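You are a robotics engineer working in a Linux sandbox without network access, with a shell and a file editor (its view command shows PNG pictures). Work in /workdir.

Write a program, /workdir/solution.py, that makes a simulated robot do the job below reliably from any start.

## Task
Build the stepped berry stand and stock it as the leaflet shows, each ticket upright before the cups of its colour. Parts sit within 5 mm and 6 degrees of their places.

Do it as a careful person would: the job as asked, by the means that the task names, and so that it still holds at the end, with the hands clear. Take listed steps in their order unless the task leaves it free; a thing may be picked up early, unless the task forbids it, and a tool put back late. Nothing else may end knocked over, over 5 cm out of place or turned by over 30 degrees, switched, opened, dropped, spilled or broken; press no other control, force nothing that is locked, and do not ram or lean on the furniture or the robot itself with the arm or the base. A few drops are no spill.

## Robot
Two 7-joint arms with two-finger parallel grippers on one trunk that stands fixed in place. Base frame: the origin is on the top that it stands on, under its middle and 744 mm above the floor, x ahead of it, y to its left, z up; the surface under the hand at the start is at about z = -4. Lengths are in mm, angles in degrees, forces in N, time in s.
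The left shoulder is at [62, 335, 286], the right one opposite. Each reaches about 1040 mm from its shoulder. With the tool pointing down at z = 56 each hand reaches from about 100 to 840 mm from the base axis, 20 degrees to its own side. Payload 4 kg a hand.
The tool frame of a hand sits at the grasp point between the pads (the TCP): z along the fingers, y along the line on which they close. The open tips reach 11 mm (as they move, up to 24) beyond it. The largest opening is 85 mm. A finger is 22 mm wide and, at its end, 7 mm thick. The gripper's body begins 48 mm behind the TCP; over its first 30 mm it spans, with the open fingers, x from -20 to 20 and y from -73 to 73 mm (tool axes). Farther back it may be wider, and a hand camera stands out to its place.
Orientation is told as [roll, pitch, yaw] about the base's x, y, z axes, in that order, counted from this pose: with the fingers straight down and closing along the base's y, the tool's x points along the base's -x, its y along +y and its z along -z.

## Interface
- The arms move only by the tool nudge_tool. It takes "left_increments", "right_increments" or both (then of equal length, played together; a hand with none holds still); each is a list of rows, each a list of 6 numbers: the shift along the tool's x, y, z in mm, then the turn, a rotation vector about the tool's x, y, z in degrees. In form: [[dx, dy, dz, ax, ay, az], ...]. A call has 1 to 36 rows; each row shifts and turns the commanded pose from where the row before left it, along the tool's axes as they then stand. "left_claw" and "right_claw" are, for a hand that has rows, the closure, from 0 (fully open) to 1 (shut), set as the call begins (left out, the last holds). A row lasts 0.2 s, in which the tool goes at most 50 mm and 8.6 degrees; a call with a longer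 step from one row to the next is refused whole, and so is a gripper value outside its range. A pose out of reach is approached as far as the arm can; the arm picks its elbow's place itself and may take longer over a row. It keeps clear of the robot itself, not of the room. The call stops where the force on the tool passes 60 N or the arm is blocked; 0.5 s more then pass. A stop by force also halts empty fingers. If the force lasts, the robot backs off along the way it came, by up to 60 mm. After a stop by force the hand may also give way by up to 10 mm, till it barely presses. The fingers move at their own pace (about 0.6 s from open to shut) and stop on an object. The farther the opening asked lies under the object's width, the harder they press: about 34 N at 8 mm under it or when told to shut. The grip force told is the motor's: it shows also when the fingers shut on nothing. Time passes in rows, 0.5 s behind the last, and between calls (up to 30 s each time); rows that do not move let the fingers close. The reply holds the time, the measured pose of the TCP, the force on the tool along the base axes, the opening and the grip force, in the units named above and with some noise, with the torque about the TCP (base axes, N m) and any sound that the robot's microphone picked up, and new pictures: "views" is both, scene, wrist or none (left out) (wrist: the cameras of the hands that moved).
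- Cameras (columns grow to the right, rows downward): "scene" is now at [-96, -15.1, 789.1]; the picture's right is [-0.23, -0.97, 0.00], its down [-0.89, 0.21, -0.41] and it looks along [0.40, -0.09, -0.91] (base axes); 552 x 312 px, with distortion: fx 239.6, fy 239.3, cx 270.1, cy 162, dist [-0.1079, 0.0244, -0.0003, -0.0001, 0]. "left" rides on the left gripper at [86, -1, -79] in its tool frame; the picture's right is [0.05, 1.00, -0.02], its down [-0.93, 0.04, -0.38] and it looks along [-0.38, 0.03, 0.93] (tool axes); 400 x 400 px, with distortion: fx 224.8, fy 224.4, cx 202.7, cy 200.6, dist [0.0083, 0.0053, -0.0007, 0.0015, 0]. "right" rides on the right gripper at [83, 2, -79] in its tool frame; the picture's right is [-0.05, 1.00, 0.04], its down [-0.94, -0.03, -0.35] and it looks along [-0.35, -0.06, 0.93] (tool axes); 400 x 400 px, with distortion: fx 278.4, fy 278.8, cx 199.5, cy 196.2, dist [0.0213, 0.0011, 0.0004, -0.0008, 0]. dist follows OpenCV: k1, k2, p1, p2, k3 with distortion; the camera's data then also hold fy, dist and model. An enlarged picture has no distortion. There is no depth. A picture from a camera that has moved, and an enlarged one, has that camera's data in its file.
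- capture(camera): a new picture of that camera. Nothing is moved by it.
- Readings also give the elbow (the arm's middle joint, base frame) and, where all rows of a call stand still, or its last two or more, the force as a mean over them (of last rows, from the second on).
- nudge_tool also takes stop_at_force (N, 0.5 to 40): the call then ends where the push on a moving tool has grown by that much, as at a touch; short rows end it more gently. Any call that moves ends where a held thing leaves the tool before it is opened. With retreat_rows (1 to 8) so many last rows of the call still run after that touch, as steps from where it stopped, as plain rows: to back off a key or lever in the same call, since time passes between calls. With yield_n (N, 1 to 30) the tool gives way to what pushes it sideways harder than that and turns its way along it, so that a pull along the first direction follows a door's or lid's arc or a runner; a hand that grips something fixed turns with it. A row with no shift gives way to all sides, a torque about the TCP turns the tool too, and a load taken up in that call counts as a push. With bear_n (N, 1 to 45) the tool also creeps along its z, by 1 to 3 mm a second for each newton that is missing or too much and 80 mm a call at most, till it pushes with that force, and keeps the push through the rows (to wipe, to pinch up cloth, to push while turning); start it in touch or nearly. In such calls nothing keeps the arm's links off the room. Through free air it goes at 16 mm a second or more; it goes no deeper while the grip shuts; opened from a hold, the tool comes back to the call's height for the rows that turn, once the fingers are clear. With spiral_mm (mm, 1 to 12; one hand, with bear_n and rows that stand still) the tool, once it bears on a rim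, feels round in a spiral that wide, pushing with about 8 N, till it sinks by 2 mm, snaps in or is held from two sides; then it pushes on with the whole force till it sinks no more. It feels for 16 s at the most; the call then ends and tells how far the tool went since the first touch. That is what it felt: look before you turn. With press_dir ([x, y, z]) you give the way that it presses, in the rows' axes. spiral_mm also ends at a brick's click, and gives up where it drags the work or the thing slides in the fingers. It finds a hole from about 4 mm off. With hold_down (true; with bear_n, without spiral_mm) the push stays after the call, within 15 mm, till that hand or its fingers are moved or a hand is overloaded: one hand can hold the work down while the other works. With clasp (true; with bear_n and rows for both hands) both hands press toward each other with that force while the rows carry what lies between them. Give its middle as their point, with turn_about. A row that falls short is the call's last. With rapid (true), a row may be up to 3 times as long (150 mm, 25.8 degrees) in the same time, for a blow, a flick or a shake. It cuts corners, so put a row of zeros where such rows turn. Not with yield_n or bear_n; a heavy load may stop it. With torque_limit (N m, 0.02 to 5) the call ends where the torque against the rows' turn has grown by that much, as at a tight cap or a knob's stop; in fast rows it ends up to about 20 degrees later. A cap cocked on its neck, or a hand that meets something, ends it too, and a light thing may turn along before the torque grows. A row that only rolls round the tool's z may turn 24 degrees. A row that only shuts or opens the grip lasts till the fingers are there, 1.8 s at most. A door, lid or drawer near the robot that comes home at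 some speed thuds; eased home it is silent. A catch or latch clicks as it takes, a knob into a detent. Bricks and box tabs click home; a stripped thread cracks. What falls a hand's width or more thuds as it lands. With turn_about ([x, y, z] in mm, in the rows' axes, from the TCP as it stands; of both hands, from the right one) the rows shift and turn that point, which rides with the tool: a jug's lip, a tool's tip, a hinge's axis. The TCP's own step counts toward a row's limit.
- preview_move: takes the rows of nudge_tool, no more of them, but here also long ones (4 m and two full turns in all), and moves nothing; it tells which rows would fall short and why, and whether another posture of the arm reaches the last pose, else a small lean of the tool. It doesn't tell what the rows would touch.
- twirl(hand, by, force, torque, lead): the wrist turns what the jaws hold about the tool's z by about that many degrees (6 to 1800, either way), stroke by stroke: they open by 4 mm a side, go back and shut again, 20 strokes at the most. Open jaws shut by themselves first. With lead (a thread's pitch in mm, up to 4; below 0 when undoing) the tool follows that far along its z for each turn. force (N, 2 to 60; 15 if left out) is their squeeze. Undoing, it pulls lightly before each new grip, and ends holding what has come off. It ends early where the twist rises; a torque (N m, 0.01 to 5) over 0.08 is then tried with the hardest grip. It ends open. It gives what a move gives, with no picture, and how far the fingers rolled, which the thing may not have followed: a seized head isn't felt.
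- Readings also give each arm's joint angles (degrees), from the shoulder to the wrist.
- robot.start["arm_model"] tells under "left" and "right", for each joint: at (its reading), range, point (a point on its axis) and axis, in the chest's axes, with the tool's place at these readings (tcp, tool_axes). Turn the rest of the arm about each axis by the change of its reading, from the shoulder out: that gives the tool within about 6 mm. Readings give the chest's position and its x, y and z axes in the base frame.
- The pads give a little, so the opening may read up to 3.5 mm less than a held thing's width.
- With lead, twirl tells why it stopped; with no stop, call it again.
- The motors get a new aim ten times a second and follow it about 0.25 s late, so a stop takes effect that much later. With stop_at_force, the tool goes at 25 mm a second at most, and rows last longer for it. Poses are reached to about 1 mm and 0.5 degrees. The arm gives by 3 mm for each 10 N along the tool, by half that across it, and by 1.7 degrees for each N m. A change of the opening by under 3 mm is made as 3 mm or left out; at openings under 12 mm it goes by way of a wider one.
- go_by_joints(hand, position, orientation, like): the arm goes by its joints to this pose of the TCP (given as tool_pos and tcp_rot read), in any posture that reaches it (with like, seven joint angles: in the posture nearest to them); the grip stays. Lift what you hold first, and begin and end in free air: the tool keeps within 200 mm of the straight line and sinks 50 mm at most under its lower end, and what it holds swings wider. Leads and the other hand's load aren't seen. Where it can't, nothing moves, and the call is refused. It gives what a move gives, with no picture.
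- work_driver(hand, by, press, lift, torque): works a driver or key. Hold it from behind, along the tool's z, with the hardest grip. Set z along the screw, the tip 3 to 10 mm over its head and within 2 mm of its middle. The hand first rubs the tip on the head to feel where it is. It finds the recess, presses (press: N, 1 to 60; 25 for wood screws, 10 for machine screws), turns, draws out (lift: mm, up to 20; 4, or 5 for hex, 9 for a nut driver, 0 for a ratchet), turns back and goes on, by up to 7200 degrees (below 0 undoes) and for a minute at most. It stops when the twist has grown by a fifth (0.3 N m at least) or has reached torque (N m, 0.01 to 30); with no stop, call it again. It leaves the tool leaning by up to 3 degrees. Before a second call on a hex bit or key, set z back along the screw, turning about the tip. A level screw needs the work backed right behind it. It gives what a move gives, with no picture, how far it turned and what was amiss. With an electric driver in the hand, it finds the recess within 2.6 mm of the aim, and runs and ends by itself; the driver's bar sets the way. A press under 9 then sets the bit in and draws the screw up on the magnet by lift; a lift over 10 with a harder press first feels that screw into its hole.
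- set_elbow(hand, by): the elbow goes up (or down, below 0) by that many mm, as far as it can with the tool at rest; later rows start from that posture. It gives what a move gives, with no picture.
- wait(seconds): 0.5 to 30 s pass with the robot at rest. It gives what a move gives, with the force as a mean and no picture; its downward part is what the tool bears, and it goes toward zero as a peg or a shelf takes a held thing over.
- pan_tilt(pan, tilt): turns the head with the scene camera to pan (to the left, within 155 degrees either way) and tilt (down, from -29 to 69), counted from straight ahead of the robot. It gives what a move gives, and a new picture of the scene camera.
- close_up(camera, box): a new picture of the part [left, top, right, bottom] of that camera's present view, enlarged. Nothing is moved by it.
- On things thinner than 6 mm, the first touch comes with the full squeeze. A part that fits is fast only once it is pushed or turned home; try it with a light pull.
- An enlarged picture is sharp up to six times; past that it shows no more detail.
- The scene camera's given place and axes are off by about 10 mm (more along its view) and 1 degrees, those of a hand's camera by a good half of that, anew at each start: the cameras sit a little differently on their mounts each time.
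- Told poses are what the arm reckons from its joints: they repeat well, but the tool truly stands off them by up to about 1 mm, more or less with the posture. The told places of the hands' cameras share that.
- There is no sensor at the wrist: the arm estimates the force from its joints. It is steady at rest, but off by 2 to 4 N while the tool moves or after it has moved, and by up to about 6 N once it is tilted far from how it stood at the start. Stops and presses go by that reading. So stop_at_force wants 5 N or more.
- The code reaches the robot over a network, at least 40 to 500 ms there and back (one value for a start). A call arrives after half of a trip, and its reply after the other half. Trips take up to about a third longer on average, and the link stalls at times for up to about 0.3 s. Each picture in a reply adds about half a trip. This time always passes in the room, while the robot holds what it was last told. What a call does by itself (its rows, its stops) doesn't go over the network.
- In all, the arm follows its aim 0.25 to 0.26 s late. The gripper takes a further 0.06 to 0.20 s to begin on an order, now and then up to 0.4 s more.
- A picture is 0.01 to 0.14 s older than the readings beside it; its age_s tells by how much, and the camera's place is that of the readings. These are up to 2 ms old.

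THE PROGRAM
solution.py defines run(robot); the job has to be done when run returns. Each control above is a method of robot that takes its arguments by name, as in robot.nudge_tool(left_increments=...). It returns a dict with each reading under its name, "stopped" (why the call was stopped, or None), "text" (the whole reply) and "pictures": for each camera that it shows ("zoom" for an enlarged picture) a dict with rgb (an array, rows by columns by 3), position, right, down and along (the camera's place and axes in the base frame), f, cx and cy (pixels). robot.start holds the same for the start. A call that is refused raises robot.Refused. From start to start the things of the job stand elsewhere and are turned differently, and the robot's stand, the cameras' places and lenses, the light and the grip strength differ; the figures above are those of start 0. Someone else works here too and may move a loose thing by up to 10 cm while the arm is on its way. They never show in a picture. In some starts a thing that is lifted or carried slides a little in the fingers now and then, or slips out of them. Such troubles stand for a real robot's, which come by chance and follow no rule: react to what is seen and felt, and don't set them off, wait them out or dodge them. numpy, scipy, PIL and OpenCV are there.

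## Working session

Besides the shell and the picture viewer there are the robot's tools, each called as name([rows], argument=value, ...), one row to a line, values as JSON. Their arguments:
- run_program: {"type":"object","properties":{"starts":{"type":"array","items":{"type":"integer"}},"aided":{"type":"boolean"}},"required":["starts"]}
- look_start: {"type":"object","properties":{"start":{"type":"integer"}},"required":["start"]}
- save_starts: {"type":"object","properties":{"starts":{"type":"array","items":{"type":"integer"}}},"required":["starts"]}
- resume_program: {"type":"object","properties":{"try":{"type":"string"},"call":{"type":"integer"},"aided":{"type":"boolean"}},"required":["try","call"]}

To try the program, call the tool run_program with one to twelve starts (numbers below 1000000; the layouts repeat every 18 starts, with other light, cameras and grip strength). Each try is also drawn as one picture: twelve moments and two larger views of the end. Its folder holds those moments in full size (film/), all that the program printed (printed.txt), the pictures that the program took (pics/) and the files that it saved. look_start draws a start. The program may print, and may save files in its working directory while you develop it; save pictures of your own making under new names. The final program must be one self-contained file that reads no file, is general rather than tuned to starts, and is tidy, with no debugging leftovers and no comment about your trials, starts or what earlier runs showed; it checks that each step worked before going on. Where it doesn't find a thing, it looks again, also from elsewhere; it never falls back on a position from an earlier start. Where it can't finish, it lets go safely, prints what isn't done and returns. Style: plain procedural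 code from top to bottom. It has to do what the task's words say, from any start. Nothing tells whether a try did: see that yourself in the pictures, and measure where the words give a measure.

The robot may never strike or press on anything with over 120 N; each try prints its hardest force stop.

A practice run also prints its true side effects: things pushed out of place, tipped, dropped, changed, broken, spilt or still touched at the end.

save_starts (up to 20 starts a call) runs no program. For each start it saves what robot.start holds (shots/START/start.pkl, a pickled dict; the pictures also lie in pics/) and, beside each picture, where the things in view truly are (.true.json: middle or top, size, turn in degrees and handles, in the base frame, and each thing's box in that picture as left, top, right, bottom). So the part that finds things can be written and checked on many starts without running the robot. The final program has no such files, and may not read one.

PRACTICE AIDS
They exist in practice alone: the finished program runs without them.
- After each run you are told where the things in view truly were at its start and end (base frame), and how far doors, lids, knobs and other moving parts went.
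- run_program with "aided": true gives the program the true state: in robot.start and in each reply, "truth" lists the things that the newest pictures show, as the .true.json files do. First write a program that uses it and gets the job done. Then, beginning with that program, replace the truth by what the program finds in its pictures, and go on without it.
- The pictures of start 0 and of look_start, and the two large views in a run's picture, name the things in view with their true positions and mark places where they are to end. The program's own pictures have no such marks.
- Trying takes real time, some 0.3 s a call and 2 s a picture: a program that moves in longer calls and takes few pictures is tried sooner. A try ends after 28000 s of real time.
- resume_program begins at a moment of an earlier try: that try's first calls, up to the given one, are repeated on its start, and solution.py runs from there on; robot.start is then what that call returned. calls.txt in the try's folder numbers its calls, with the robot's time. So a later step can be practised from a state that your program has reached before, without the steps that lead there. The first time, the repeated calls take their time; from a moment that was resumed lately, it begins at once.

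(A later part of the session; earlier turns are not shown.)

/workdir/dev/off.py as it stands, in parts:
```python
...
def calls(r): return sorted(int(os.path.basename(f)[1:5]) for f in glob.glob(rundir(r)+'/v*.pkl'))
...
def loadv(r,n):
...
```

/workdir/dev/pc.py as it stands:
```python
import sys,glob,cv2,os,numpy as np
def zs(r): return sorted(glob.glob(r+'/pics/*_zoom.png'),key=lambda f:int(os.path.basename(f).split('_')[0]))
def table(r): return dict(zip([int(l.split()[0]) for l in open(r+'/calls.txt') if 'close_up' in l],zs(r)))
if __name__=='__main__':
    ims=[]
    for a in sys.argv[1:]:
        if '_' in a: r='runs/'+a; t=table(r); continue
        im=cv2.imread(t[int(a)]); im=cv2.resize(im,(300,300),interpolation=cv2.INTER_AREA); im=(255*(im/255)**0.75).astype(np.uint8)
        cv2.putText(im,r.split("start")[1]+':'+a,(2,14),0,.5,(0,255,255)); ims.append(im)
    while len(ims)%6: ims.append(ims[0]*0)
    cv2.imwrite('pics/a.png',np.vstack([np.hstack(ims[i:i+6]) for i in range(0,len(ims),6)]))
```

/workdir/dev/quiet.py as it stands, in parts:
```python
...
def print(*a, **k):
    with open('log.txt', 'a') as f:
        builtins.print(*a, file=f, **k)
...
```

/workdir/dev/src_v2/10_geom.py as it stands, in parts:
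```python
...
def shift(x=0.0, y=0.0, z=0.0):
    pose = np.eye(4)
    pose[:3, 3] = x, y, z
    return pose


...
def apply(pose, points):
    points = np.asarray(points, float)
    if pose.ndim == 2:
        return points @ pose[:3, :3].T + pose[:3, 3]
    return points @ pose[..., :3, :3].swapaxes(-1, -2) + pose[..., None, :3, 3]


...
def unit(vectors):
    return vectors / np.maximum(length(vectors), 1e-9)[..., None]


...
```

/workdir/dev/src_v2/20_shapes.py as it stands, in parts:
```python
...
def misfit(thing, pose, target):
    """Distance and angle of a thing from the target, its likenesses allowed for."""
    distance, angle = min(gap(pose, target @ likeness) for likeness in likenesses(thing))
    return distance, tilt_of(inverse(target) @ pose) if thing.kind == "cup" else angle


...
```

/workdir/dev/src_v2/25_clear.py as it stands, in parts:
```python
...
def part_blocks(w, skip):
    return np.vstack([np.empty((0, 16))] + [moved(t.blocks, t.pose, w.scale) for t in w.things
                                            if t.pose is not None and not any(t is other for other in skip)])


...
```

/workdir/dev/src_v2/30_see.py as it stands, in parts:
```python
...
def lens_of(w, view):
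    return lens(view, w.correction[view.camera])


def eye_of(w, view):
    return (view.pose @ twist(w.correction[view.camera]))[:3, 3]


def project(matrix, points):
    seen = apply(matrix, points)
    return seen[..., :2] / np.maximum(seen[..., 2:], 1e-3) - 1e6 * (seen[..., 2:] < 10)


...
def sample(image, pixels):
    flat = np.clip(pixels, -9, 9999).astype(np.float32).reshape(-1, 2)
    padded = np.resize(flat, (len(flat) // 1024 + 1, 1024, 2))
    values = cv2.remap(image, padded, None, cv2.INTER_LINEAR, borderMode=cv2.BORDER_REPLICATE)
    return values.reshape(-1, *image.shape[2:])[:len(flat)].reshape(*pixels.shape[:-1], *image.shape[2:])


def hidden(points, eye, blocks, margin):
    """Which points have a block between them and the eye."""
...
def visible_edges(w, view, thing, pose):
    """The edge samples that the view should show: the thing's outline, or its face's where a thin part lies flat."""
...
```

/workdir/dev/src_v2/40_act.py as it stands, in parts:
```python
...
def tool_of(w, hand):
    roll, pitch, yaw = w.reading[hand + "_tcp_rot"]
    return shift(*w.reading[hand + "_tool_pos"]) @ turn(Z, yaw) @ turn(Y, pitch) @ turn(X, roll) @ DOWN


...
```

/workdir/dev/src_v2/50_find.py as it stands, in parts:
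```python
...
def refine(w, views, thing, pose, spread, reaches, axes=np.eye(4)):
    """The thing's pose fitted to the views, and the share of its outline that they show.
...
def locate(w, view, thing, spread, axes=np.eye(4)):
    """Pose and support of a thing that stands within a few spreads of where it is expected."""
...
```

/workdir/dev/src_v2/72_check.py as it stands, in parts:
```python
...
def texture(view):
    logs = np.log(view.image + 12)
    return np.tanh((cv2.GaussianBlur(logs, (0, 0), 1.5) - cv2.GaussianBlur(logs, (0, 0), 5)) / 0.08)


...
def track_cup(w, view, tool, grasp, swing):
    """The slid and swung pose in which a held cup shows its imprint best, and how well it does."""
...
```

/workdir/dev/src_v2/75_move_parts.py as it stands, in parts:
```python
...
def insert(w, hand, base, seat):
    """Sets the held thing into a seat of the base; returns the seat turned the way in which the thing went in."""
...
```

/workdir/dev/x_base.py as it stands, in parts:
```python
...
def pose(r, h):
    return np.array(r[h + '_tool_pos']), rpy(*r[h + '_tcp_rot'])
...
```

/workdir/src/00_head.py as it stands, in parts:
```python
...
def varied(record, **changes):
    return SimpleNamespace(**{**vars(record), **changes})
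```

```bash
cd /workdir && cat > /tmp/a.py <<'E'
import sys; sys.path.insert(0,'/workdir/dev')
from off import *
from multiprocessing import Pool
def one(r):
    out=[]; cs=calls(r)
    for n in cs:
        w,v=loadv(r,n)
        if v.camera=='scene': continue
        h=v.camera; c=w.held[h]; v.maps={}
        if not c or c.kind!='cup' or not hasattr(w.grasp[h],'imprint'): continue
        g=w.grasp[h]; tool=tool_of(w,h)
        pts,pat=g.imprint
        m0=unit(sample(texture(v),project(lens_of(w,v)@c.pose,pts)).ravel())@unit(pat)
        if m0>.5: continue
        p,m=track_cup(w,v,tool,g,0)
        if m>.45: continue
        axes=shift(*-tool[:3,3])@tool
        q,s=locate(w,v,c,[4,.5,4,.3,10,.3],axes)
        q0,s0=refine(w,[v],c,c.pose,[1.5,.5,1.5,.3,2,.3],[4,3,2,2],axes)
        q1,s1=refine(w,[v],c,p,[1.5,.5,1.5,.3,2,.3],[6,4,3,2,2],axes)
        keep=~hidden(apply(c.pose,pts),eye_of(w,v),part_blocks(w,[c]),2)
        p2,m2=track_cup(w,v,tool,varied(g,imprint=(pts[keep],pat.reshape(len(pts),-1)[keep].ravel())),0) if keep.sum()>20 else (c.pose,0)
        f=lambda x:'%4.1f/%4.1f'%tuple(misfit(c,x,c.pose))
        out.append('%s %d z%3d | m %.2f %s out %.2f| keep %.2f m %.2f %s | exp %.2f %s | loc %.2f %s n%d'%(r,n,c.pose[2,3],m,f(p),s1,keep.mean(),m2,f(p2),s0,f(q0),s,f(q),len(visible_edges(w,v,c,c.pose))))
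    return out
rs=[os.path.basename(d) for k in('057','061','062','065','068') for d in sorted(glob.glob('/workdir/runs/%s*'%k))]
with Pool(2) as p:
    for s in p.imap(one,rs):
        for l in s: print(l)
E
OMP_NUM_THREADS=1 timeout 570 python3 /tmp/a.py
```

```text
061_start110 264 z112 | m 0.11  2.3/ 1.5 out 0.14| keep 1.00 m 0.11  2.3/ 1.5 | exp 0.10  0.3/ 0.0 | loc 0.12  0.4/ 0.2 n67
061_start110 518 z175 | m 0.09  2.1/ 2.5 out 0.12| keep 1.00 m 0.09  2.1/ 2.5 | exp 0.09  0.2/ 0.2 | loc 0.27 29.3/28.2 n68
061_start110 855 z 78 | m 0.20  4.8/ 6.0 out 0.19| keep 1.00 m 0.20  4.8/ 6.0 | exp 0.14  0.2/ 0.2 | loc 0.39 20.0/11.6 n80
061_start110 858 z175 | m 0.24 47.7/54.0 out 0.25| keep 1.00 m 0.24 47.7/54.0 | exp 0.33  0.7/ 0.2 | loc 0.49 24.1/29.1 n89
061_start110 868 z119 | m 0.24 45.7/50.0 out 0.13| keep 1.00 m 0.24 45.7/50.0 | exp 0.25  0.1/ 0.6 | loc 0.49 24.6/29.3 n87
061_start110 879 z 99 | m 0.25 42.8/45.0 out 0.15| keep 0.89 m 0.26 42.8/45.0 | exp 0.44  0.2/ 0.1 | loc 0.44  1.9/ 2.1 n67
061_start110 1221 z143 | m 0.14  7.6/ 1.5 out 0.18| keep 1.00 m 0.14  7.6/ 1.5 | exp 0.30  0.5/ 0.2 | loc 0.41 14.4/31.8 n56
061_start110 1314 z143 | m 0.10  1.3/ 1.5 out 0.24| keep 1.00 m 0.10  1.3/ 1.5 | exp 0.27  0.5/ 0.1 | loc 0.30  0.7/ 0.1 n70
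061_start110 2245 z143 | m 0.15 10.8/ 1.5 out 0.31| keep 1.00 m 0.15 10.8/ 1.5 | exp 0.25  0.2/ 0.1 | loc 0.39 22.7/26.3 n54
061_start110 2500 z143 | m 0.09  3.0/ 5.5 out 0.16| keep 1.00 m 0.09  3.0/ 5.5 | exp 0.24  0.8/ 0.1 | loc 0.26  1.7/ 1.2 n58
061_start110 2730 z 69 | m 0.41  8.0/ 5.0 out 0.37| keep 0.53 m 0.56  4.3/ 2.5 | exp 0.23  0.2/ 0.3 | loc 0.54 14.2/ 6.0 n40
061_start110 2737 z 69 | m 0.40  6.6/ 4.0 out 0.47| keep 0.53 m 0.56  3.8/ 1.5 | exp 0.43  0.5/ 0.1 | loc 0.51  2.5/ 4.0 n42
061_start110 2744 z 69 | m 0.29  1.8/ 1.5 out 0.53| keep 0.53 m 0.48  1.3/ 1.5 | exp 0.62  0.6/ 0.5 | loc 0.68  1.3/ 2.4 n40
061_start114 203 z117 | m 0.10  3.4/ 2.0 out 0.12| keep 1.00 m 0.10  3.4/ 2.0 | exp 0.12  0.6/ 0.4 | loc 0.19 12.8/22.2 n65
061_start114 423 z117 | m -0.00  1.6/ 0.0 out 0.00| keep 1.00 m -0.00  1.6/ 0.0 | exp 0.00  0.0/ 0.0 | loc 0.00  0.0/ 0.0 n24
061_start114 909 z116 | m 0.08 11.0/ 0.0 out 0.16| keep 1.00 m 0.08 11.0/ 0.0 | exp 0.13  0.2/ 0.1 | loc 0.22 11.5/19.2 n62
061_start114 1003 z116 | m 0.10 12.0/ 0.0 out 0.12| keep 1.00 m 0.10 12.0/ 0.0 | exp 0.06  0.1/ 0.1 | loc 0.25  7.8/ 5.5 n66
061_start114 1091 z116 | m 0.08 10.1/ 1.0 out 0.16| keep 1.00 m 0.08 10.1/ 1.0 | exp 0.09  0.2/ 0.1 | loc 0.25  8.2/ 7.4 n65
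061_start114 1293 z 91 | m 0.43  7.6/ 8.5 out 0.00| keep 0.74 m 0.48  7.6/ 8.5 | exp 0.00  0.0/ 0.0 | loc 0.00  0.0/ 0.0 n0
061_start114 1297 z 73 | m 0.17 11.1/12.0 out 0.00| keep 0.20 m 0.29 13.6/15.0 | exp 0.00  0.0/ 0.0 | loc 0.00  0.0/ 0.0 n0
061_start114 1394 z147 | m 0.27  1.5/ 1.5 out 0.17| keep 1.00 m 0.27  1.5/ 1.5 | exp 0.12  0.4/ 0.3 | loc 0.70  9.7/ 7.5 n59
061_start114 1397 z 91 | m 0.24  3.6/ 3.5 out 0.18| keep 1.00 m 0.24  3.6/ 3.5 | exp 0.14  0.6/ 0.1 | loc 0.67 10.1/ 7.6 n58
061_start114 1401 z 83 | m 0.20  2.4/ 1.5 out 0.19| keep 1.00 m 0.20  2.4/ 1.5 | exp 0.17  0.4/ 0.0 | loc 0.53  6.6/ 8.5 n59
061_start114 1404 z 91 | m 0.24  2.0/ 1.5 out 0.17| keep 1.00 m 0.24  2.0/ 1.5 | exp 0.14  0.1/ 0.2 | loc 0.69  8.9/ 3.7 n61
061_start114 1408 z 81 | m 0.20  4.9/ 5.0 out 0.14| keep 1.00 m 0.20  4.9/ 5.0 | exp 0.20  0.4/ 0.0 | loc 0.55  8.4/ 3.1 n59
061_start114 1411 z 92 | m 0.26  4.4/ 1.5 out 0.17| keep 1.00 m 0.26  4.4/ 1.5 | exp 0.14  0.2/ 0.0 | loc 0.64  5.1/13.7 n59
061_start114 1415 z 80 | m 0.16  4.1/ 2.0 out 0.16| keep 1.00 m 0.16  4.1/ 2.0 | exp 0.17  0.3/ 0.2 | loc 0.61  7.0/ 3.9 n55
061_start114 1418 z 91 | m 0.22  4.8/ 1.5 out 0.13| keep 1.00 m 0.22  4.8/ 1.5 | exp 0.25  0.6/ 0.2 | loc 0.50  7.2/ 3.7 n59
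061_start114 1422 z 78 | m 0.24 10.2/ 5.0 out 0.11| keep 1.00 m 0.24 10.2/ 5.0 | exp 0.15  0.0/ 0.0 | loc 0.59  5.7/ 5.6 n55
061_start114 1425 z 91 | m 0.24  7.5/ 0.5 out 0.12| keep 1.00 m 0.24  7.5/ 0.5 | exp 0.13  0.3/ 0.0 | loc 0.49 10.5/ 1.0 n60
061_start114 1429 z 75 | m 0.17  5.8/ 1.5 out 0.14| keep 1.00 m 0.17  5.8/ 1.5 | exp 0.20  0.4/ 0.1 | loc 0.64  4.8/19.8 n53
061_start114 1541 z147 | m 0.41  1.2/ 1.2 out 0.17| keep 1.00 m 0.41  1.2/ 1.2 | exp 0.00  0.0/ 0.0 | loc 0.36 14.9/ 9.4 n10
061_start114 1544 z 91 | m 0.41  2.4/ 3.0 out 0.00| keep 0.94 m 0.46  0.6/ 0.5 | exp 0.00  0.0/ 0.0 | loc 0.00  0.0/ 0.0 n10
061_start114 1548 z 72 | m 0.24  2.9/ 2.0 out 0.00| keep 0.59 m 0.31  2.9/ 2.0 | exp 0.00  0.0/ 0.0 | loc 0.00  0.0/ 0.0 n0
061_start114 2008 z148 | m 0.07 21.2/ 5.0 out 0.06| keep 1.00 m 0.07 21.2/ 5.0 | exp 0.09  0.2/ 0.2 | loc 0.24  3.5/15.0 n65
061_start114 2110 z 91 | m 0.31  0.5/ 0.0 out 0.00| keep 0.94 m 0.32  0.5/ 0.0 | exp 0.00  0.0/ 0.0 | loc 0.00  0.0/ 0.0 n4
061_start114 2114 z 71 | m 0.18  9.5/11.5 out 0.00| keep 0.62 m 0.23  9.5/11.5 | exp 0.00  0.0/ 0.0 | loc 0.00  0.0/ 0.0 n1
061_start114 2278 z 91 | m 0.36 15.3/10.0 out 0.00| keep 0.99 m 0.36 15.3/10.0 | exp 0.00  0.0/ 0.0 | loc 0.39 25.9/18.4 n12
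061_start114 2282 z 71 | m 0.09 26.9/13.5 out 0.00| keep 0.78 m 0.07 18.4/13.5 | exp 0.00  0.0/ 0.0 | loc 0.00  0.0/ 0.0 n0
061_start114 2903 z 63 | m 0.25 12.7/ 4.5 out 1.00| keep 0.59 m 0.20  4.0/ 6.0 | exp 0.14  0.4/ 0.2 | loc 0.37 17.8/10.0 n16
061_start114 2907 z 56 | m 0.28  9.9/ 2.5 out 0.90| keep 0.11 m 0.42  2.4/ 4.0 | exp 0.64  0.7/ 0.4 | loc 0.35 14.6/18.7 n16
061_start114 2910 z 61 | m 0.13 10.5/ 4.0 out 0.50| keep 0.45 m 0.12  3.7/ 4.0 | exp 0.50  0.7/ 0.3 | loc 0.56  0.9/ 0.5 n14
061_start114 2921 z 50 | m 0.21  5.7/ 2.5 out 0.56| keep 0.00 m 0.00  0.0/ 0.0 | exp 0.71  0.5/ 0.3 | loc 1.00 13.3/ 2.5 n16
061_start114 2924 z 61 | m 0.18  6.6/ 9.5 out 0.67| keep 0.44 m 0.25  7.1/12.0 | exp 0.50  0.1/ 0.0 | loc 0.95 13.0/ 3.3 n14
061_start114 2935 z 50 | m 0.16  3.7/ 5.5 out 0.00| keep 0.00 m 0.00  0.0/ 0.0 | exp 0.00  0.4/ 0.2 | loc 0.29 21.3/13.3 n12
061_start114 2945 z 60 | m 0.20  8.1/ 3.5 out 0.79| keep 0.48 m 0.36  2.4/ 5.5 | exp 0.40  0.3/ 0.1 | loc 0.56  0.4/ 0.4 n20
061_start114 2956 z 50 | m 0.23  8.7/ 9.5 out 0.60| keep 0.01 m 0.00  0.0/ 0.0 | exp 0.64  0.2/ 0.2 | loc 1.00  9.7/ 3.0 n16
061_start114 2959 z 61 | m 0.23  9.4/10.5 out 0.41| keep 0.43 m 0.33  3.1/ 8.5 | exp 0.00  0.0/ 0.0 | loc 0.29 18.9/23.7 n8
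061_start114 2970 z 50 | m 0.23  7.2/ 4.0 out 0.88| keep 0.00 m 0.00  0.0/ 0.0 | exp 0.00  0.0/ 0.0 | loc 0.00  0.0/ 0.0 n5
061_start114 2980 z 60 | m 0.19  9.4/ 8.5 out 0.36| keep 0.36 m 0.30 14.1/14.5 | exp 0.56  0.1/ 0.0 | loc 0.95 13.0/ 2.8 n16
061_start114 2984 z 47 | m 0.23 19.5/ 4.0 out 1.00| keep 0.01 m 0.00  0.0/ 0.0 | exp 0.57  0.6/ 0.4 | loc 1.00 16.9/ 2.0 n16
061_start114 2994 z 60 | m 0.14 10.5/ 4.0 out 0.22| keep 0.42 m 0.30  6.6/14.5 | exp 0.50  0.2/ 0.0 | loc 1.00 15.9/ 0.8 n15
061_start114 3005 z 42 | m 0.25  6.8/ 4.0 out 0.95| keep 0.00 m 0.00  0.0/ 0.0 | exp 0.00  0.0/ 0.0 | loc 1.00 13.2/ 1.8 n10
061_start114 3096 z 91 | m 0.42  1.0/ 1.0 out 0.00| keep 1.00 m 0.42  1.0/ 1.0 | exp 0.00  0.0/ 0.0 | loc 0.00  0.0/ 0.0 n0
061_start114 3100 z 73 | m 0.41  3.8/ 3.5 out 0.00| keep 1.00 m 0.41  3.8/ 3.5 | exp 0.00  0.0/ 0.0 | loc 0.00  0.0/ 0.0 n0
061_start114 3103 z 92 | m 0.43  2.0/ 3.0 out 0.00| keep 1.00 m 0.43  2.0/ 3.0 | exp 0.00  0.0/ 0.0 | loc 0.23  4.0/15.4 n7
061_start114 3107 z 73 | m 0.40  1.5/ 0.0 out 0.00| keep 1.00 m 0.40  1.5/ 0.0 | exp 0.00  0.0/ 0.0 | loc 0.00  0.0/ 0.0 n0
061_start114 3324 z179 | m 0.34  5.9/ 1.0 out 0.00| keep 1.00 m 0.34  5.9/ 1.0 | exp 0.00  0.0/ 0.0 | loc 0.00  0.0/ 0.0 n0
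061_start114 3327 z123 | m 0.34  1.4/ 1.0 out 0.00| keep 1.00 m 0.34  1.4/ 1.0 | exp 0.00  0.0/ 0.0 | loc 0.00  0.0/ 0.0 n0
061_start114 3331 z104 | m 0.21  5.0/ 1.5 out 0.00| keep 1.00 m 0.21  5.0/ 1.5 | exp 0.00  0.0/ 0.0 | loc 0.00  0.0/ 0.0 n0
061_start114 3500 z 92 | m 0.16  4.0/ 5.0 out 0.00| keep 0.67 m 0.24 13.5/ 1.0 | exp 0.06  0.1/ 0.0 | loc 0.23 11.7/10.5 n31
061_start114 3511 z 86 | m 0.10  0.4/ 0.5 out 0.10| keep 0.53 m 0.19  9.5/ 0.5 | exp 0.10  0.3/ 0.1 | loc 0.26 13.7/ 1.9 n29
061_start114 3521 z 91 | m 0.11  2.6/ 1.0 out 0.03| keep 0.66 m 0.26 13.5/ 4.0 | exp 0.06  0.2/ 0.0 | loc 0.20 14.3/ 2.7 n32
061_start114 3621 z 92 | m 0.14  1.5/ 0.0 out 0.27| keep 1.00 m 0.14  1.5/ 0.0 | exp 0.20  0.3/ 0.3 | loc 0.39 13.9/ 2.2 n55
061_start114 3632 z 87 | m 0.20  4.1/ 5.0 out 0.15| keep 1.00 m 0.20  4.1/ 5.0 | exp 0.13  0.1/ 0.1 | loc 0.35 16.7/ 2.5 n53
061_start114 3642 z 91 | m 0.19 13.6/ 1.5 out 0.15| keep 1.00 m 0.19 13.6/ 1.5 | exp 0.19  0.1/ 0.1 | loc 0.31  8.3/24.6 n54
061_start114 3653 z 83 | m 0.20  2.5/ 0.0 out 0.18| keep 1.00 m 0.20  2.5/ 0.0 | exp 0.17  0.4/ 0.3 | loc 0.34 11.2/ 4.7 n54
061_start114 3663 z 92 | m 0.17  2.0/ 0.0 out 0.34| keep 1.00 m 0.17  2.0/ 0.0 | exp 0.25  0.3/ 0.5 | loc 0.27  1.7/ 3.6 n55
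061_start114 3918 z156 | m 0.21  1.4/ 4.0 out 0.10| keep 1.00 m 0.21  1.4/ 4.0 | exp 0.11  0.2/ 0.4 | loc 0.53 26.9/32.7 n83
061_start114 3921 z147 | m 0.15 26.0/39.0 out 0.13| keep 1.00 m 0.15 26.0/39.0 | exp 0.10  0.2/ 0.1 | loc 0.48  3.8/ 7.8 n87
061_start114 3931 z 92 | m 0.22 24.3/38.5 out 0.19| keep 0.98 m 0.20 26.2/39.5 | exp 0.16  0.3/ 0.1 | loc 0.38 21.6/29.1 n86
061_start114 3935 z 75 | m 0.19 23.7/28.5 out 0.24| keep 0.75 m 0.18 23.3/28.0 | exp 0.13  0.3/ 0.2 | loc 0.48 22.9/20.4 n62
061_start114 3938 z 92 | m 0.20 22.7/30.0 out 0.21| keep 0.97 m 0.18 22.7/30.0 | exp 0.33  0.5/ 0.6 | loc 0.35  0.8/ 0.9 n83
061_start114 3942 z 82 | m 0.18 22.2/28.5 out 0.19| keep 0.85 m 0.19 22.2/28.5 | exp 0.40  0.2/ 0.1 | loc 0.44 19.9/20.7 n67
061_start114 3945 z 91 | m 0.14 22.5/28.5 out 0.28| keep 0.97 m 0.13 22.5/28.5 | exp 0.34  0.2/ 0.1 | loc 0.37  1.1/ 1.3 n84
061_start114 3956 z 82 | m 0.20 21.7/28.5 out 0.27| keep 0.85 m 0.20 21.7/28.5 | exp 0.29  0.3/ 0.1 | loc 0.55 17.8/18.8 n68
061_start114 3959 z 91 | m 0.18 21.3/27.5 out 0.21| keep 0.97 m 0.16 21.3/27.5 | exp 0.35  0.4/ 0.1 | loc 0.38  1.4/ 0.2 n84
061_start114 3963 z 82 | m 0.19 21.9/28.0 out 0.23| keep 0.84 m 0.20 21.9/28.0 | exp 0.23  0.5/ 0.2 | loc 0.40 23.9/18.8 n69
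061_start114 3966 z 92 | m 0.17 24.9/29.5 out 0.05| keep 0.96 m 0.11 24.4/28.0 | exp 0.35  0.3/ 0.1 | loc 0.35  1.0/ 1.0 n80
061_start114 3970 z 84 | m 0.18 31.3/28.0 out 0.34| keep 0.85 m 0.20 30.8/27.0 | exp 0.33  0.7/ 0.1 | loc 0.51 20.8/17.2 n71
061_start114 3973 z 91 | m 0.15 19.9/25.5 out 0.19| keep 0.94 m 0.10 21.5/25.5 | exp 0.33  0.5/ 0.3 | loc 0.34  1.7/ 1.0 n83
061_start114 3977 z 82 | m 0.18 19.6/24.5 out 0.27| keep 0.82 m 0.20 19.6/24.5 | exp 0.34  0.2/ 0.1 | loc 0.49 20.8/21.5 n71
061_start114 3980 z 92 | m 0.17 24.6/28.5 out 0.20| keep 0.97 m 0.28 30.7/24.0 | exp 0.36  0.5/ 0.4 | loc 0.36  0.8/ 0.6 n85
061_start114 3991 z 82 | m 0.19 24.5/28.0 out 0.23| keep 0.84 m 0.20 24.5/28.0 | exp 0.37  0.4/ 0.3 | loc 0.48 17.5/19.0 n71
061_start114 3994 z 91 | m 0.17 23.3/27.5 out 0.22| keep 0.96 m 0.15 23.3/27.5 | exp 0.38  0.5/ 0.0 | loc 0.38  0.6/ 0.0 n85
061_start114 3998 z 81 | m 0.19 24.2/28.0 out 0.20| keep 0.80 m 0.20 24.2/28.0 | exp 0.33  0.5/ 0.3 | loc 0.41  0.7/ 1.1 n70
061_start114 4001 z 91 | m 0.17 22.6/26.5 out 0.20| keep 0.97 m 0.16 22.6/26.5 | exp 0.37  0.1/ 0.1 | loc 0.38  0.1/ 0.3 n82
061_start114 4005 z 83 | m 0.17 21.8/25.5 out 0.16| keep 0.84 m 0.21 30.6/26.0 | exp 0.27  0.2/ 0.1 | loc 0.35  1.6/ 1.8 n67
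061_start114 4008 z 91 | m 0.16 23.5/27.0 out 0.26| keep 0.98 m 0.17 23.5/27.0 | exp 0.36  0.4/ 0.3 | loc 0.34  0.6/ 0.6 n86
061_start114 4012 z 82 | m 0.17 21.9/25.5 out 0.20| keep 0.85 m 0.20 21.9/25.5 | exp 0.42  0.4/ 0.4 | loc 0.44  0.9/ 1.1 n72
061_start114 4015 z 92 | m 0.18 23.5/27.0 out 0.19| keep 0.96 m 0.11 24.1/27.5 | exp 0.39  0.4/ 0.2 | loc 0.41  0.8/ 0.6 n81
061_start114 4026 z 82 | m 0.18 23.3/26.5 out 0.27| keep 0.82 m 0.19 24.0/27.5 | exp 0.41  0.4/ 0.8 | loc 0.51 16.8/20.4 n70
061_start114 4029 z 91 | m 0.16 24.0/28.0 out 0.20| keep 0.98 m 0.16 23.7/27.5 | exp 0.38  0.5/ 0.1 | loc 0.39  0.6/ 0.1 n87
061_start114 4033 z 82 | m 0.20 23.5/27.0 out 0.29| keep 0.85 m 0.23 23.5/27.0 | exp 0.29  0.4/ 0.1 | loc 0.47 18.0/21.4 n70
061_start114 4036 z 92 | m 0.16 19.0/22.5 out 0.23| keep 0.96 m 0.24 30.7/24.5 | exp 0.30  0.6/ 0.7 | loc 0.38  1.0/ 2.3 n80
061_start114 4047 z 84 | m 0.18 20.2/24.0 out 0.26| keep 0.83 m 0.21 32.0/27.0 | exp 0.30  0.3/ 0.4 | loc 0.53 19.8/22.5 n69
061_start114 4051 z148 | m 0.12 23.3/26.5 out 0.17| keep 1.00 m 0.12 23.3/26.5 | exp 0.23  0.1/ 0.0 | loc 0.35 18.0/22.8 n87
061_start114 4054 z 91 | m 0.17 27.4/28.5 out 0.08| keep 1.00 m 0.17 27.4/28.5 | exp 0.32  0.4/ 0.3 | loc 0.42 12.1/11.1 n83
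061_start114 4058 z 72 | m 0.18 27.3/30.0 out 0.13| keep 0.78 m 0.27 28.2/31.5 | exp 0.31  0.8/ 0.9 | loc 0.53  0.8/ 1.9 n59
061_start120 216 z112 | m 0.07  4.9/ 2.5 out 0.15| keep 1.00 m 0.07  4.9/ 2.5 | exp 0.08  0.3/ 0.1 | loc 0.24 18.6/30.5 n64
061_start120 1061 z 69 | m 0.42  1.3/ 1.5 out 0.65| keep 0.72 m 0.46  1.7/ 2.0 | exp 0.63  0.4/ 0.7 | loc 0.62  0.4/ 0.8 n62
061_start120 1214 z112 | m 0.41  1.5/ 2.0 out 0.79| keep 1.00 m 0.41  1.5/ 2.0 | exp 0.79  2.2/ 1.1 | loc 0.84  3.0/ 0.3 n81
061_start120 1217 z 58 | m 0.14  6.0/ 5.5 out 0.22| keep 1.00 m 0.14  6.0/ 5.5 | exp 0.10  0.2/ 0.2 | loc 0.53 22.0/ 3.9 n77
061_start120 1228 z 47 | m 0.16  7.9/ 2.5 out 0.10| keep 0.91 m 0.16  8.1/ 1.0 | exp 0.23  0.4/ 0.3 | loc 0.32  2.0/ 1.2 n75
061_start120 1231 z 57 | m 0.14  5.3/ 4.5 out 0.20| keep 1.00 m 0.14  5.3/ 4.5 | exp 0.16  0.1/ 0.1 | loc 0.37 24.6/21.3 n88
061_start120 1235 z 47 | m 0.15  8.7/ 1.5 out 0.26| keep 0.90 m 0.17  8.7/ 1.5 | exp 0.22  0.3/ 0.1 | loc 0.38 27.1/28.1 n72
061_start120 1238 z 57 | m 0.14  7.6/ 1.0 out 0.15| keep 1.00 m 0.14  7.6/ 1.0 | exp 0.17  0.1/ 0.3 | loc 0.34 14.5/24.1 n87
061_start120 1242 z 47 | m 0.14  8.1/ 1.0 out 0.19| keep 0.89 m 0.16  8.1/ 1.0 | exp 0.34  0.8/ 0.1 | loc 0.40 14.7/22.5 n75
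061_start120 1245 z 57 | m 0.11  7.0/ 0.5 out 0.23| keep 1.00 m 0.11  7.0/ 0.5 | exp 0.16  0.3/ 0.2 | loc 0.27 22.9/31.6 n85
061_start120 1249 z 47 | m 0.18  8.1/ 0.5 out 0.22| keep 0.91 m 0.19  8.5/ 0.5 | exp 0.28  0.1/ 0.1 | loc 0.39 26.7/13.3 n73
061_start120 1252 z 57 | m 0.13 12.6/ 2.5 out 0.19| keep 1.00 m 0.13 12.6/ 2.5 | exp 0.18  0.5/ 0.2 | loc 0.42 27.2/13.8 n86
061_start120 1256 z 47 | m 0.13  7.3/ 2.0 out 0.33| keep 0.88 m 0.15  7.6/ 1.0 | exp 0.30  0.3/ 0.2 | loc 0.40 15.1/23.8 n74
061_start120 1259 z 57 | m 0.14  7.2/ 1.5 out 0.24| keep 1.00 m 0.14  7.2/ 1.5 | exp 0.21  0.1/ 0.4 | loc 0.36 25.6/11.1 n87
061_start120 1263 z 46 | m 0.15  8.0/ 0.0 out 0.29| keep 0.89 m 0.17  8.0/ 0.5 | exp 0.14  0.4/ 0.4 | loc 0.38 18.0/20.2 n68
061_start120 1266 z 56 | m 0.14 12.1/ 3.0 out 0.29| keep 0.99 m 0.14 12.1/ 3.0 | exp 0.27  0.8/ 0.3 | loc 0.27  2.6/ 0.9 n84
061_start120 1270 z 43 | m 0.05  1.5/ 0.5 out 0.23| keep 0.81 m 0.04  2.5/ 0.5 | exp 0.16  0.2/ 0.2 | loc 0.44 28.0/26.5 n62
061_start120 1273 z124 | m 0.21  2.9/ 0.0 out 0.13| keep 1.00 m 0.21  2.9/ 0.0 | exp 0.08  0.2/ 0.1 | loc 0.52 20.8/12.7 n75
061_start120 1284 z112 | m 0.19  2.6/ 0.5 out 0.13| keep 1.00 m 0.19  2.6/ 0.5 | exp 0.16  0.5/ 0.1 | loc 0.66 19.9/20.7 n77
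061_start120 1294 z 57 | m 0.20  4.1/ 1.0 out 0.21| keep 1.00 m 0.20  4.1/ 1.0 | exp 0.14  0.3/ 0.1 | loc 0.45 28.2/21.6 n74
061_start120 1394 z 56 | m 0.16  8.0/ 0.5 out 0.23| keep 1.00 m 0.16  8.0/ 0.5 | exp 0.18  0.5/ 0.4 | loc 0.27 31.3/31.2 n78
061_start120 1527 z 56 | m 0.12  2.0/ 2.5 out 0.32| keep 1.00 m 0.12  2.0/ 2.5 | exp 0.28  0.4/ 0.2 | loc 0.26  0.4/ 0.7 n53
061_start120 1634 z 56 | m 0.11  1.3/ 1.5 out 0.36| keep 1.00 m 0.11  1.3/ 1.5 | exp 0.25  0.4/ 0.2 | loc 0.41 27.7/30.8 n50
061_start120 1757 z 58 | m 0.16  3.2/ 3.0 out 0.19| keep 1.00 m 0.16  3.2/ 3.0 | exp 0.19  0.7/ 0.1 | loc 0.45 30.4/27.4 n74
061_start120 1761 z 39 | m 0.07  7.1/ 1.5 out 0.25| keep 0.91 m 0.10  6.7/ 6.0 | exp 0.18  0.1/ 0.1 | loc 0.28 21.1/19.9 n55
061_start120 1846 z 59 | m 0.21  8.5/ 9.0 out 0.40| keep 1.00 m 0.21  8.5/ 9.0 | exp 0.30  0.8/ 0.2 | loc 0.55 18.4/ 0.5 n79
061_start120 1850 z 49 | m 0.24  8.4/ 4.0 out 0.32| keep 1.00 m 0.24  8.4/ 4.0 | exp 0.15  0.8/ 0.2 | loc 0.40 11.5/ 8.9 n78
061_start120 1854 z131 | m 0.24  5.1/ 1.0 out 0.27| keep 1.00 m 0.24  5.1/ 1.0 | exp 0.09  0.3/ 0.1 | loc 0.47 20.3/ 8.6 n76
061_start120 1865 z 67 | m 0.33  7.0/ 8.5 out 0.23| keep 1.00 m 0.33  7.0/ 8.5 | exp 0.09  0.1/ 0.0 | loc 0.54 20.8/ 5.1 n78
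061_start120 1874 z 23 | m 0.31  7.0/ 8.5 out 0.24| keep 1.00 m 0.31  7.0/ 8.5 | exp 0.03  0.1/ 0.0 | loc 0.44 20.8/ 6.7 n78
061_start120 1948 z 58 | m 0.30  6.6/ 4.0 out 0.33| keep 1.00 m 0.30  6.6/ 4.0 | exp 0.24  0.2/ 0.0 | loc 0.64 15.3/10.2 n73
061_start120 1952 z 36 | m 0.09  4.0/ 0.5 out 0.25| keep 0.73 m 0.14 16.2/ 4.0 | exp 0.11  0.1/ 0.1 | loc 0.41 10.3/31.0 n47
061_start120 2137 z113 | m 0.37  6.0/ 7.5 out 0.54| keep 1.00 m 0.37  6.0/ 7.5 | exp 0.56  0.7/ 0.1 | loc 0.59  0.7/ 0.9 n74
061_start120 2140 z113 | m 0.31  7.2/ 8.5 out 0.46| keep 1.00 m 0.31  7.2/ 8.5 | exp 0.48  0.5/ 0.1 | loc 0.53 19.7/27.0 n67
061_start120 2143 z 59 | m 0.16 15.5/18.0 out 0.21| keep 1.00 m 0.16 15.5/18.0 | exp 0.26  0.2/ 0.0 | loc 0.48 30.8/30.4 n66
061_start120 2154 z 43 | m 0.08 11.9/15.5 out 0.31| keep 1.00 m 0.08 11.9/15.5 | exp 0.24  0.4/ 0.0 | loc 0.42  0.4/ 2.0 n66
061_start120 2157 z 57 | m 0.11  9.4/15.0 out 0.24| keep 1.00 m 0.11  9.4/15.0 | exp 0.30  0.2/ 0.1 | loc 0.44 23.9/19.7 n66
061_start120 2161 z 44 | m 0.12 14.5/21.0 out 0.33| keep 1.00 m 0.12 14.5/21.0 | exp 0.35  0.2/ 0.1 | loc 0.37  0.9/ 1.2 n68
061_start120 2164 z 57 | m 0.15 19.3/22.0 out 0.17| keep 1.00 m 0.15 19.3/22.0 | exp 0.27  0.4/ 0.1 | loc 0.51 15.8/ 0.9 n62
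061_start120 2175 z 37 | m 0.18  8.7/13.5 out 0.31| keep 1.00 m 0.18  8.7/13.5 | exp 0.29  0.4/ 0.0 | loc 0.48 16.4/11.0 n62
061_start120 2420 z 71 | m 0.41  4.4/ 3.5 out 0.18| keep 0.92 m 0.46  5.6/ 5.0 | exp 0.14  0.8/ 0.8 | loc 0.46 23.8/26.0 n57
061_start120 2427 z 70 | m 0.42  5.0/ 0.0 out 0.17| keep 0.89 m 0.45  5.0/ 0.0 | exp 0.09  0.2/ 0.0 | loc 0.34 26.6/26.8 n58
061_start120 2430 z 88 | m 0.43  2.1/ 3.0 out 0.24| keep 1.00 m 0.43  2.1/ 3.0 | exp 0.22  0.5/ 0.4 | loc 0.48 18.9/22.1 n82
061_start120 2434 z 70 | m 0.15 18.0/ 6.5 out 0.16| keep 0.89 m 0.18 18.0/ 6.5 | exp 0.10  0.0/ 0.0 | loc 0.42 25.3/24.0 n48
061_start120 2811 z144 | m 0.39  1.1/ 0.5 out 0.43| keep 1.00 m 0.39  1.1/ 0.5 | exp 0.36  1.0/ 0.2 | loc 0.52  4.0/ 3.3 n69
061_start120 2814 z 88 | m 0.32  0.5/ 0.0 out 0.44| keep 1.00 m 0.32  0.5/ 0.0 | exp 0.54  1.3/ 0.1 | loc 0.63  2.7/ 1.0 n68
061_start120 2818 z 70 | m 0.23  6.1/ 0.5 out 0.34| keep 1.00 m 0.23  6.1/ 0.5 | exp 0.41  0.4/ 0.1 | loc 0.52 14.9/10.6 n66
061_start120 2821 z 89 | m 0.29 12.6/15.5 out 0.30| keep 1.00 m 0.29 12.6/15.5 | exp 0.34  0.2/ 0.8 | loc 0.52 10.8/14.6 n81
061_start120 2825 z 68 | m 0.11 12.0/17.5 out 0.29| keep 1.00 m 0.11 12.0/17.5 | exp 0.35  1.1/ 0.1 | loc 0.47 19.6/12.0 n69
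061_start120 2986 z 88 | m 0.42  0.8/ 2.0 out 0.40| keep 0.55 m 0.52  1.1/ 2.0 | exp 0.43  0.1/ 0.1 | loc 0.57  6.9/12.1 n43
061_start120 2990 z 69 | m 0.06  1.0/ 1.5 out 0.00| keep 0.00 m 0.00  0.0/ 0.0 | exp 0.00  0.0/ 0.0 | loc 0.00  0.0/ 0.0 n0
061_start120 3691 z144 | m 0.05  4.5/ 0.5 out 0.12| keep 1.00 m 0.05  4.5/ 0.5 | exp 0.19  0.3/ 0.5 | loc 0.24  0.7/ 0.7 n67
061_start125 374 z154 | m -0.12  4.0/ 0.5 out 0.12| keep 1.00 m -0.12  4.0/ 0.5 | exp 0.07  0.2/ 0.3 | loc 0.33 22.7/30.2 n67
061_start125 567 z 90 | m 0.40  1.8/ 1.5 out 0.38| keep 1.00 m 0.40  1.8/ 1.5 | exp 0.37  0.2/ 0.1 | loc 0.72 21.4/27.0 n54
061_start125 571 z153 | m 0.24  1.9/ 1.5 out 0.29| keep 1.00 m 0.24  1.9/ 1.5 | exp 0.33  0.5/ 0.3 | loc 0.57 14.9/15.0 n46
061_start125 581 z 98 | m 0.20  3.6/ 1.5 out 0.32| keep 1.00 m 0.20  3.6/ 1.5 | exp 0.33  0.2/ 0.2 | loc 0.74 20.2/23.5 n54
061_start125 592 z 81 | m 0.16  1.6/ 1.5 out 0.33| keep 1.00 m 0.16  1.6/ 1.5 | exp 0.52  0.5/ 0.4 | loc 0.79 12.7/12.5 n41
061_start125 748 z120 | m 0.08  4.5/ 0.5 out 0.17| keep 1.00 m 0.08  4.5/ 0.5 | exp 0.16  0.4/ 0.2 | loc 0.20  2.7/ 3.1 n67
061_start125 938 z153 | m 0.17  7.7/ 4.0 out 0.17| keep 1.00 m 0.17  7.7/ 4.0 | exp 0.17  0.2/ 0.2 | loc 0.29 32.9/31.0 n54
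061_start125 1323 z154 | m 0.41  2.5/ 0.0 out 0.27| keep 1.00 m 0.41  2.5/ 0.0 | exp 0.27  0.3/ 0.1 | loc 0.64 18.3/13.0 n33
061_start125 1326 z 98 | m 0.38  1.0/ 0.0 out 0.30| keep 1.00 m 0.38  1.0/ 0.0 | exp 0.22  0.3/ 0.1 | loc 0.77 18.2/ 9.6 n27
061_start125 1330 z 88 | m 0.37  0.5/ 0.0 out 0.40| keep 1.00 m 0.37  0.5/ 0.0 | exp 0.37  0.6/ 0.4 | loc 0.79 12.0/ 2.2 n47
061_start125 1333 z 98 | m 0.35  0.0/ 0.0 out 0.12| keep 1.00 m 0.35  0.0/ 0.0 | exp 0.12  0.2/ 0.2 | loc 0.80 11.7/ 2.7 n33
061_start125 1337 z 87 | m 0.39  0.0/ 0.0 out 0.32| keep 1.00 m 0.39  0.0/ 0.0 | exp 0.32  0.5/ 0.2 | loc 0.82 11.6/ 2.8 n42
061_start125 1340 z 98 | m 0.36  0.5/ 0.0 out 0.25| keep 1.00 m 0.36  0.5/ 0.0 | exp 0.38  0.5/ 0.3 | loc 0.78 11.7/ 4.2 n34
061_start125 1344 z 86 | m 0.37  1.5/ 0.0 out 0.25| keep 1.00 m 0.37  1.5/ 0.0 | exp 0.30  0.7/ 0.1 | loc 0.74 20.3/19.5 n28
061_start125 1347 z 99 | m 0.33  1.6/ 0.0 out 0.26| keep 1.00 m 0.33  1.6/ 0.0 | exp 0.10  0.2/ 0.0 | loc 0.75 11.2/ 2.3 n30
061_start125 1358 z 87 | m 0.38  0.0/ 0.0 out 0.21| keep 1.00 m 0.38  0.0/ 0.0 | exp 0.21  0.3/ 0.0 | loc 0.76 16.9/11.8 n28
061_start125 1361 z 98 | m 0.30 15.1/ 0.0 out 0.60| keep 1.00 m 0.30 15.1/ 0.0 | exp 0.17  0.6/ 0.0 | loc 0.68 20.5/19.1 n26
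061_start125 1372 z 87 | m 0.37  0.5/ 0.0 out 0.25| keep 1.00 m 0.37  0.5/ 0.0 | exp 0.26  0.2/ 0.1 | loc 0.77 10.9/ 2.2 n36
061_start125 1375 z 98 | m 0.36  1.0/ 0.0 out 0.27| keep 1.00 m 0.36  1.0/ 0.0 | exp 0.29  0.7/ 0.1 | loc 0.65 22.2/22.0 n22
061_start125 1379 z 86 | m 0.38  1.0/ 0.0 out 0.30| keep 1.00 m 0.38  1.0/ 0.0 | exp 0.23  0.3/ 0.1 | loc 0.73 14.5/ 8.9 n31
061_start125 1382 z 98 | m 0.34  0.0/ 0.0 out 0.23| keep 1.00 m 0.34  0.0/ 0.0 | exp 0.23  0.6/ 0.1 | loc 0.64 15.1/10.5 n26
061_start125 1386 z 87 | m 0.36  0.0/ 0.0 out 0.25| keep 1.00 m 0.36  0.0/ 0.0 | exp 0.25  0.7/ 0.0 | loc 0.75 10.2/ 1.5 n29
061_start125 1389 z 99 | m 0.36  1.0/ 0.0 out 0.40| keep 1.00 m 0.36  1.0/ 0.0 | exp 0.36  0.3/ 0.3 | loc 0.68 11.4/ 4.3 n41
061_start125 1393 z 85 | m 0.35  2.0/ 0.0 out 0.55| keep 1.00 m 0.35  2.0/ 0.0 | exp 0.43  0.4/ 0.1 | loc 0.71 11.9/ 8.0 n28
061_start125 1396 z 98 | m 0.34  0.5/ 0.0 out 0.35| keep 1.00 m 0.34  0.5/ 0.0 | exp 0.32  0.8/ 0.0 | loc 0.59  9.6/ 0.2 n23
061_start125 1400 z 86 | m 0.38  1.4/ 1.5 out 0.37| keep 1.00 m 0.38  1.4/ 1.5 | exp 0.38  0.3/ 0.4 | loc 0.70 10.4/ 3.3 n41
061_start125 1403 z 98 | m 0.34  1.4/ 1.0 out 0.19| keep 1.00 m 0.34  1.4/ 1.0 | exp 0.28  0.5/ 0.3 | loc 0.70 10.2/ 2.7 n30
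061_start125 1407 z 84 | m 0.35  1.2/ 0.0 out 0.54| keep 1.00 m 0.35  1.2/ 0.0 | exp 0.27  0.2/ 0.1 | loc 0.66 17.5/16.8 n26
061_start125 1410 z 98 | m 0.36  0.5/ 0.0 out 0.44| keep 1.00 m 0.36  0.5/ 0.0 | exp 0.47  0.4/ 0.2 | loc 0.71  8.6/ 4.3 n34
061_start125 1414 z 84 | m 0.37  2.1/ 0.0 out 0.38| keep 1.00 m 0.37  2.1/ 0.0 | exp 0.42  0.2/ 0.2 | loc 0.67  6.7/ 8.6 n31
061_start125 1417 z 98 | m 0.33  1.0/ 0.0 out 0.19| keep 1.00 m 0.33  1.0/ 0.0 | exp 0.24  0.4/ 0.1 | loc 0.67 14.3/11.5 n20
061_start125 1421 z 85 | m 0.31  0.5/ 0.0 out 0.31| keep 1.00 m 0.31  0.5/ 0.0 | exp 0.39  0.4/ 0.4 | loc 0.69  7.6/ 1.0 n32
061_start125 1431 z 98 | m 0.34  0.0/ 0.0 out 0.20| keep 1.00 m 0.34  0.0/ 0.0 | exp 0.20  0.2/ 0.1 | loc 0.56  7.3/ 1.0 n30
061_start125 1435 z 83 | m 0.36  2.6/ 0.0 out 0.38| keep 1.00 m 0.36  2.6/ 0.0 | exp 0.40  0.4/ 0.4 | loc 0.61 12.6/ 9.8 n24
061_start125 1438 z170 | m 0.39  0.5/ 0.0 out 0.23| keep 1.00 m 0.39  0.5/ 0.0 | exp 0.23  0.2/ 0.1 | loc 0.63  3.3/ 2.7 n26
061_start125 1443 z 70 | m 0.37  1.6/ 0.0 out 0.38| keep 1.00 m 0.37  1.6/ 0.0 | exp 0.12  0.2/ 0.0 | loc 0.62  1.9/ 1.4 n16
061_start125 1447 z 70 | m 0.36 23.5/13.5 out 0.23| keep 1.00 m 0.36 23.5/13.5 | exp 0.24  0.4/ 0.2 | loc 0.52 23.1/16.0 n63
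061_start125 1451 z 71 | m 0.36  2.0/ 0.0 out 0.35| keep 1.00 m 0.36  2.0/ 0.0 | exp 0.35  0.5/ 0.3 | loc 0.55 24.8/31.5 n26
061_start125 1455 z 71 | m 0.37 23.5/13.5 out 0.11| keep 1.00 m 0.37 23.5/13.5 | exp 0.23  0.1/ 0.0 | loc 0.53 23.1/16.0 n62
061_start125 1457 z 25 | m 0.39  0.6/ 0.0 out 0.22| keep 1.00 m 0.39  0.6/ 0.0 | exp 0.12  0.1/ 0.0 | loc 0.56 14.6/ 9.3 n17
062_start115 204 z194 | m 0.04  5.6/ 0.5 out 0.05| keep 1.00 m 0.04  5.6/ 0.5 | exp 0.06  0.2/ 0.1 | loc 0.16 15.9/19.5 n71
062_start115 558 z203 | m 0.09 12.8/ 1.5 out 0.15| keep 1.00 m 0.09 12.8/ 1.5 | exp 0.23  0.4/ 0.2 | loc 0.31  1.9/ 1.0 n66
062_start115 771 z165 | m -0.01  3.0/ 0.5 out 0.08| keep 1.00 m -0.01  3.0/ 0.5 | exp 0.03  0.2/ 0.2 | loc 0.09  0.7/ 1.0 n66
062_start115 1082 z 59 | m 0.42  1.0/ 1.0 out 0.93| keep 1.00 m 0.42  1.0/ 1.0 | exp 0.90  1.7/ 1.6 | loc 0.95  1.9/ 2.4 n83
062_start119 459 z 61 | m 0.38  1.3/ 2.0 out 0.82| keep 1.00 m 0.38  1.3/ 2.0 | exp 0.65  1.3/ 1.6 | loc 0.86  2.6/ 4.3 n79
062_start119 604 z188 | m 0.02 12.5/ 0.0 out 0.00| keep 1.00 m 0.02 12.5/ 0.0 | exp 0.04  0.3/ 0.1 | loc 0.21 20.8/11.1 n52
062_start119 669 z 73 | m 0.31  4.5/ 0.0 out 0.35| keep 1.00 m 0.31  4.5/ 0.0 | exp 0.48  0.6/ 0.0 | loc 0.48  0.6/ 0.0 n87
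062_start119 678 z 28 | m 0.32  4.5/ 0.0 out 0.33| keep 1.00 m 0.32  4.5/ 0.0 | exp 0.51  0.5/ 0.1 | loc 0.61  8.8/ 8.5 n90
062_start119 817 z164 | m 0.02  2.2/ 0.0 out 0.02| keep 1.00 m 0.02  2.2/ 0.0 | exp 0.03  0.0/ 0.0 | loc 0.19  9.4/29.8 n64
062_start119 1033 z169 | m 0.09  2.1/ 2.0 out 0.06| keep 1.00 m 0.09  2.1/ 2.0 | exp 0.06  0.0/ 0.0 | loc 0.06  0.5/ 0.4 n68
062_start124 238 z198 | m 0.15 11.5/ 8.0 out 0.20| keep 1.00 m 0.15 11.5/ 8.0 | exp 0.12  0.3/ 0.3 | loc 0.33  7.8/20.7 n67
062_start124 453 z152 | m 0.08 20.7/17.5 out 0.00| keep 1.00 m 0.08 20.7/17.5 | exp 0.10  0.6/ 0.2 | loc 0.21 27.8/29.6 n31
062_start124 839 z177 | m 0.44  0.4/ 0.5 out 0.92| keep 1.00 m 0.44  0.4/ 0.5 | exp 0.92  1.3/ 1.4 | loc 0.92  1.2/ 1.8 n87
062_start124 846 z102 | m 0.44  0.9/ 1.0 out 0.79| keep 0.77 m 0.51  0.4/ 0.5 | exp 0.83  0.8/ 0.9 | loc 0.89  1.5/ 2.3 n61
062_start124 1000 z166 | m 0.07 12.3/ 1.0 out 0.00| keep 1.00 m 0.07 12.3/ 1.0 | exp 0.00  0.0/ 0.0 | loc 0.20 32.7/25.4 n6
062_start81 268 z165 | m 0.04  2.0/ 0.5 out 0.04| keep 1.00 m 0.04  2.0/ 0.5 | exp 0.01  0.5/ 0.3 | loc 0.19  6.4/24.1 n74
062_start81 358 z 72 | m 0.21  1.4/ 0.5 out 0.61| keep 1.00 m 0.21  1.4/ 0.5 | exp 0.61  1.5/ 0.6 | loc 0.64  2.0/ 1.2 n70
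062_start81 360 z 27 | m 0.18  0.9/ 0.5 out 0.71| keep 1.00 m 0.18  0.9/ 0.5 | exp 0.68  1.8/ 0.6 | loc 0.77  3.6/ 3.0 n73
062_start81 986 z164 | m 0.07  0.5/ 0.5 out 0.13| keep 1.00 m 0.07  0.5/ 0.5 | exp 0.20  0.2/ 0.0 | loc 0.31 13.9/ 8.5 n75
062_start81 1517 z165 | m 0.03  1.5/ 0.0 out 0.10| keep 1.00 m 0.03  1.5/ 0.0 | exp 0.07  0.3/ 0.1 | loc 0.20 18.2/17.0 n67
068_start123457 364 z 69 | m 0.29 15.3/18.0 out 0.46| keep 0.72 m 0.22  4.6/ 3.5 | exp 0.12  0.1/ 0.1 | loc 0.66 13.3/13.1 n48
068_start2003 485 z 61 | m 0.40  0.0/ 0.0 out 0.85| keep 1.00 m 0.40  0.0/ 0.0 | exp 0.85  0.8/ 1.2 | loc 0.93  2.1/ 3.1 n80
068_start2003 709 z 60 | m 0.35  0.9/ 1.0 out 0.86| keep 1.00 m 0.35  0.9/ 1.0 | exp 0.78  1.2/ 1.3 | loc 0.86  2.1/ 2.2 n85
068_start2003 713 z 41 | m 0.40  3.6/ 4.5 out 0.79| keep 0.91 m 0.41  0.4/ 0.5 | exp 0.84  0.6/ 0.3 | loc 0.85  1.9/ 0.8 n67
```

```bash
cd /workdir && c=$(awk '$1>=700 && $1<=765 && /close_up/{printf "%s ",$1}' runs/067_start2003/calls.txt); echo $c; python3 dev/pc.py 067_start2003 $c; grep -c . runs/064_*/printed.txt | tr '\n' ' '; grep -h "cup" runs/064_*/printed.txt | sort | uniq -c
```

```text
700 726 728 737 740 741 743 747 751 757 760 763
runs/064_start1000/printed.txt:5 runs/064_start1001/printed.txt:2 runs/064_start1002/printed.txt:2 runs/064_start1003/printed.txt:1 runs/064_start1004/printed.txt:2 runs/064_start1005/printed.txt:1 runs/064_start1006/printed.txt:2 runs/064_start1007/printed.txt:4 runs/064_start1008/printed.txt:1 runs/064_start1009/printed.txt:1 runs/064_start1010/printed.txt:1 runs/064_start1011/printed.txt:8       1 Trying again: the blue cup is not where it was.
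      1 Trying again: the green cup is not where it was.
      2 Trying again: the red cup is not where it was.
```

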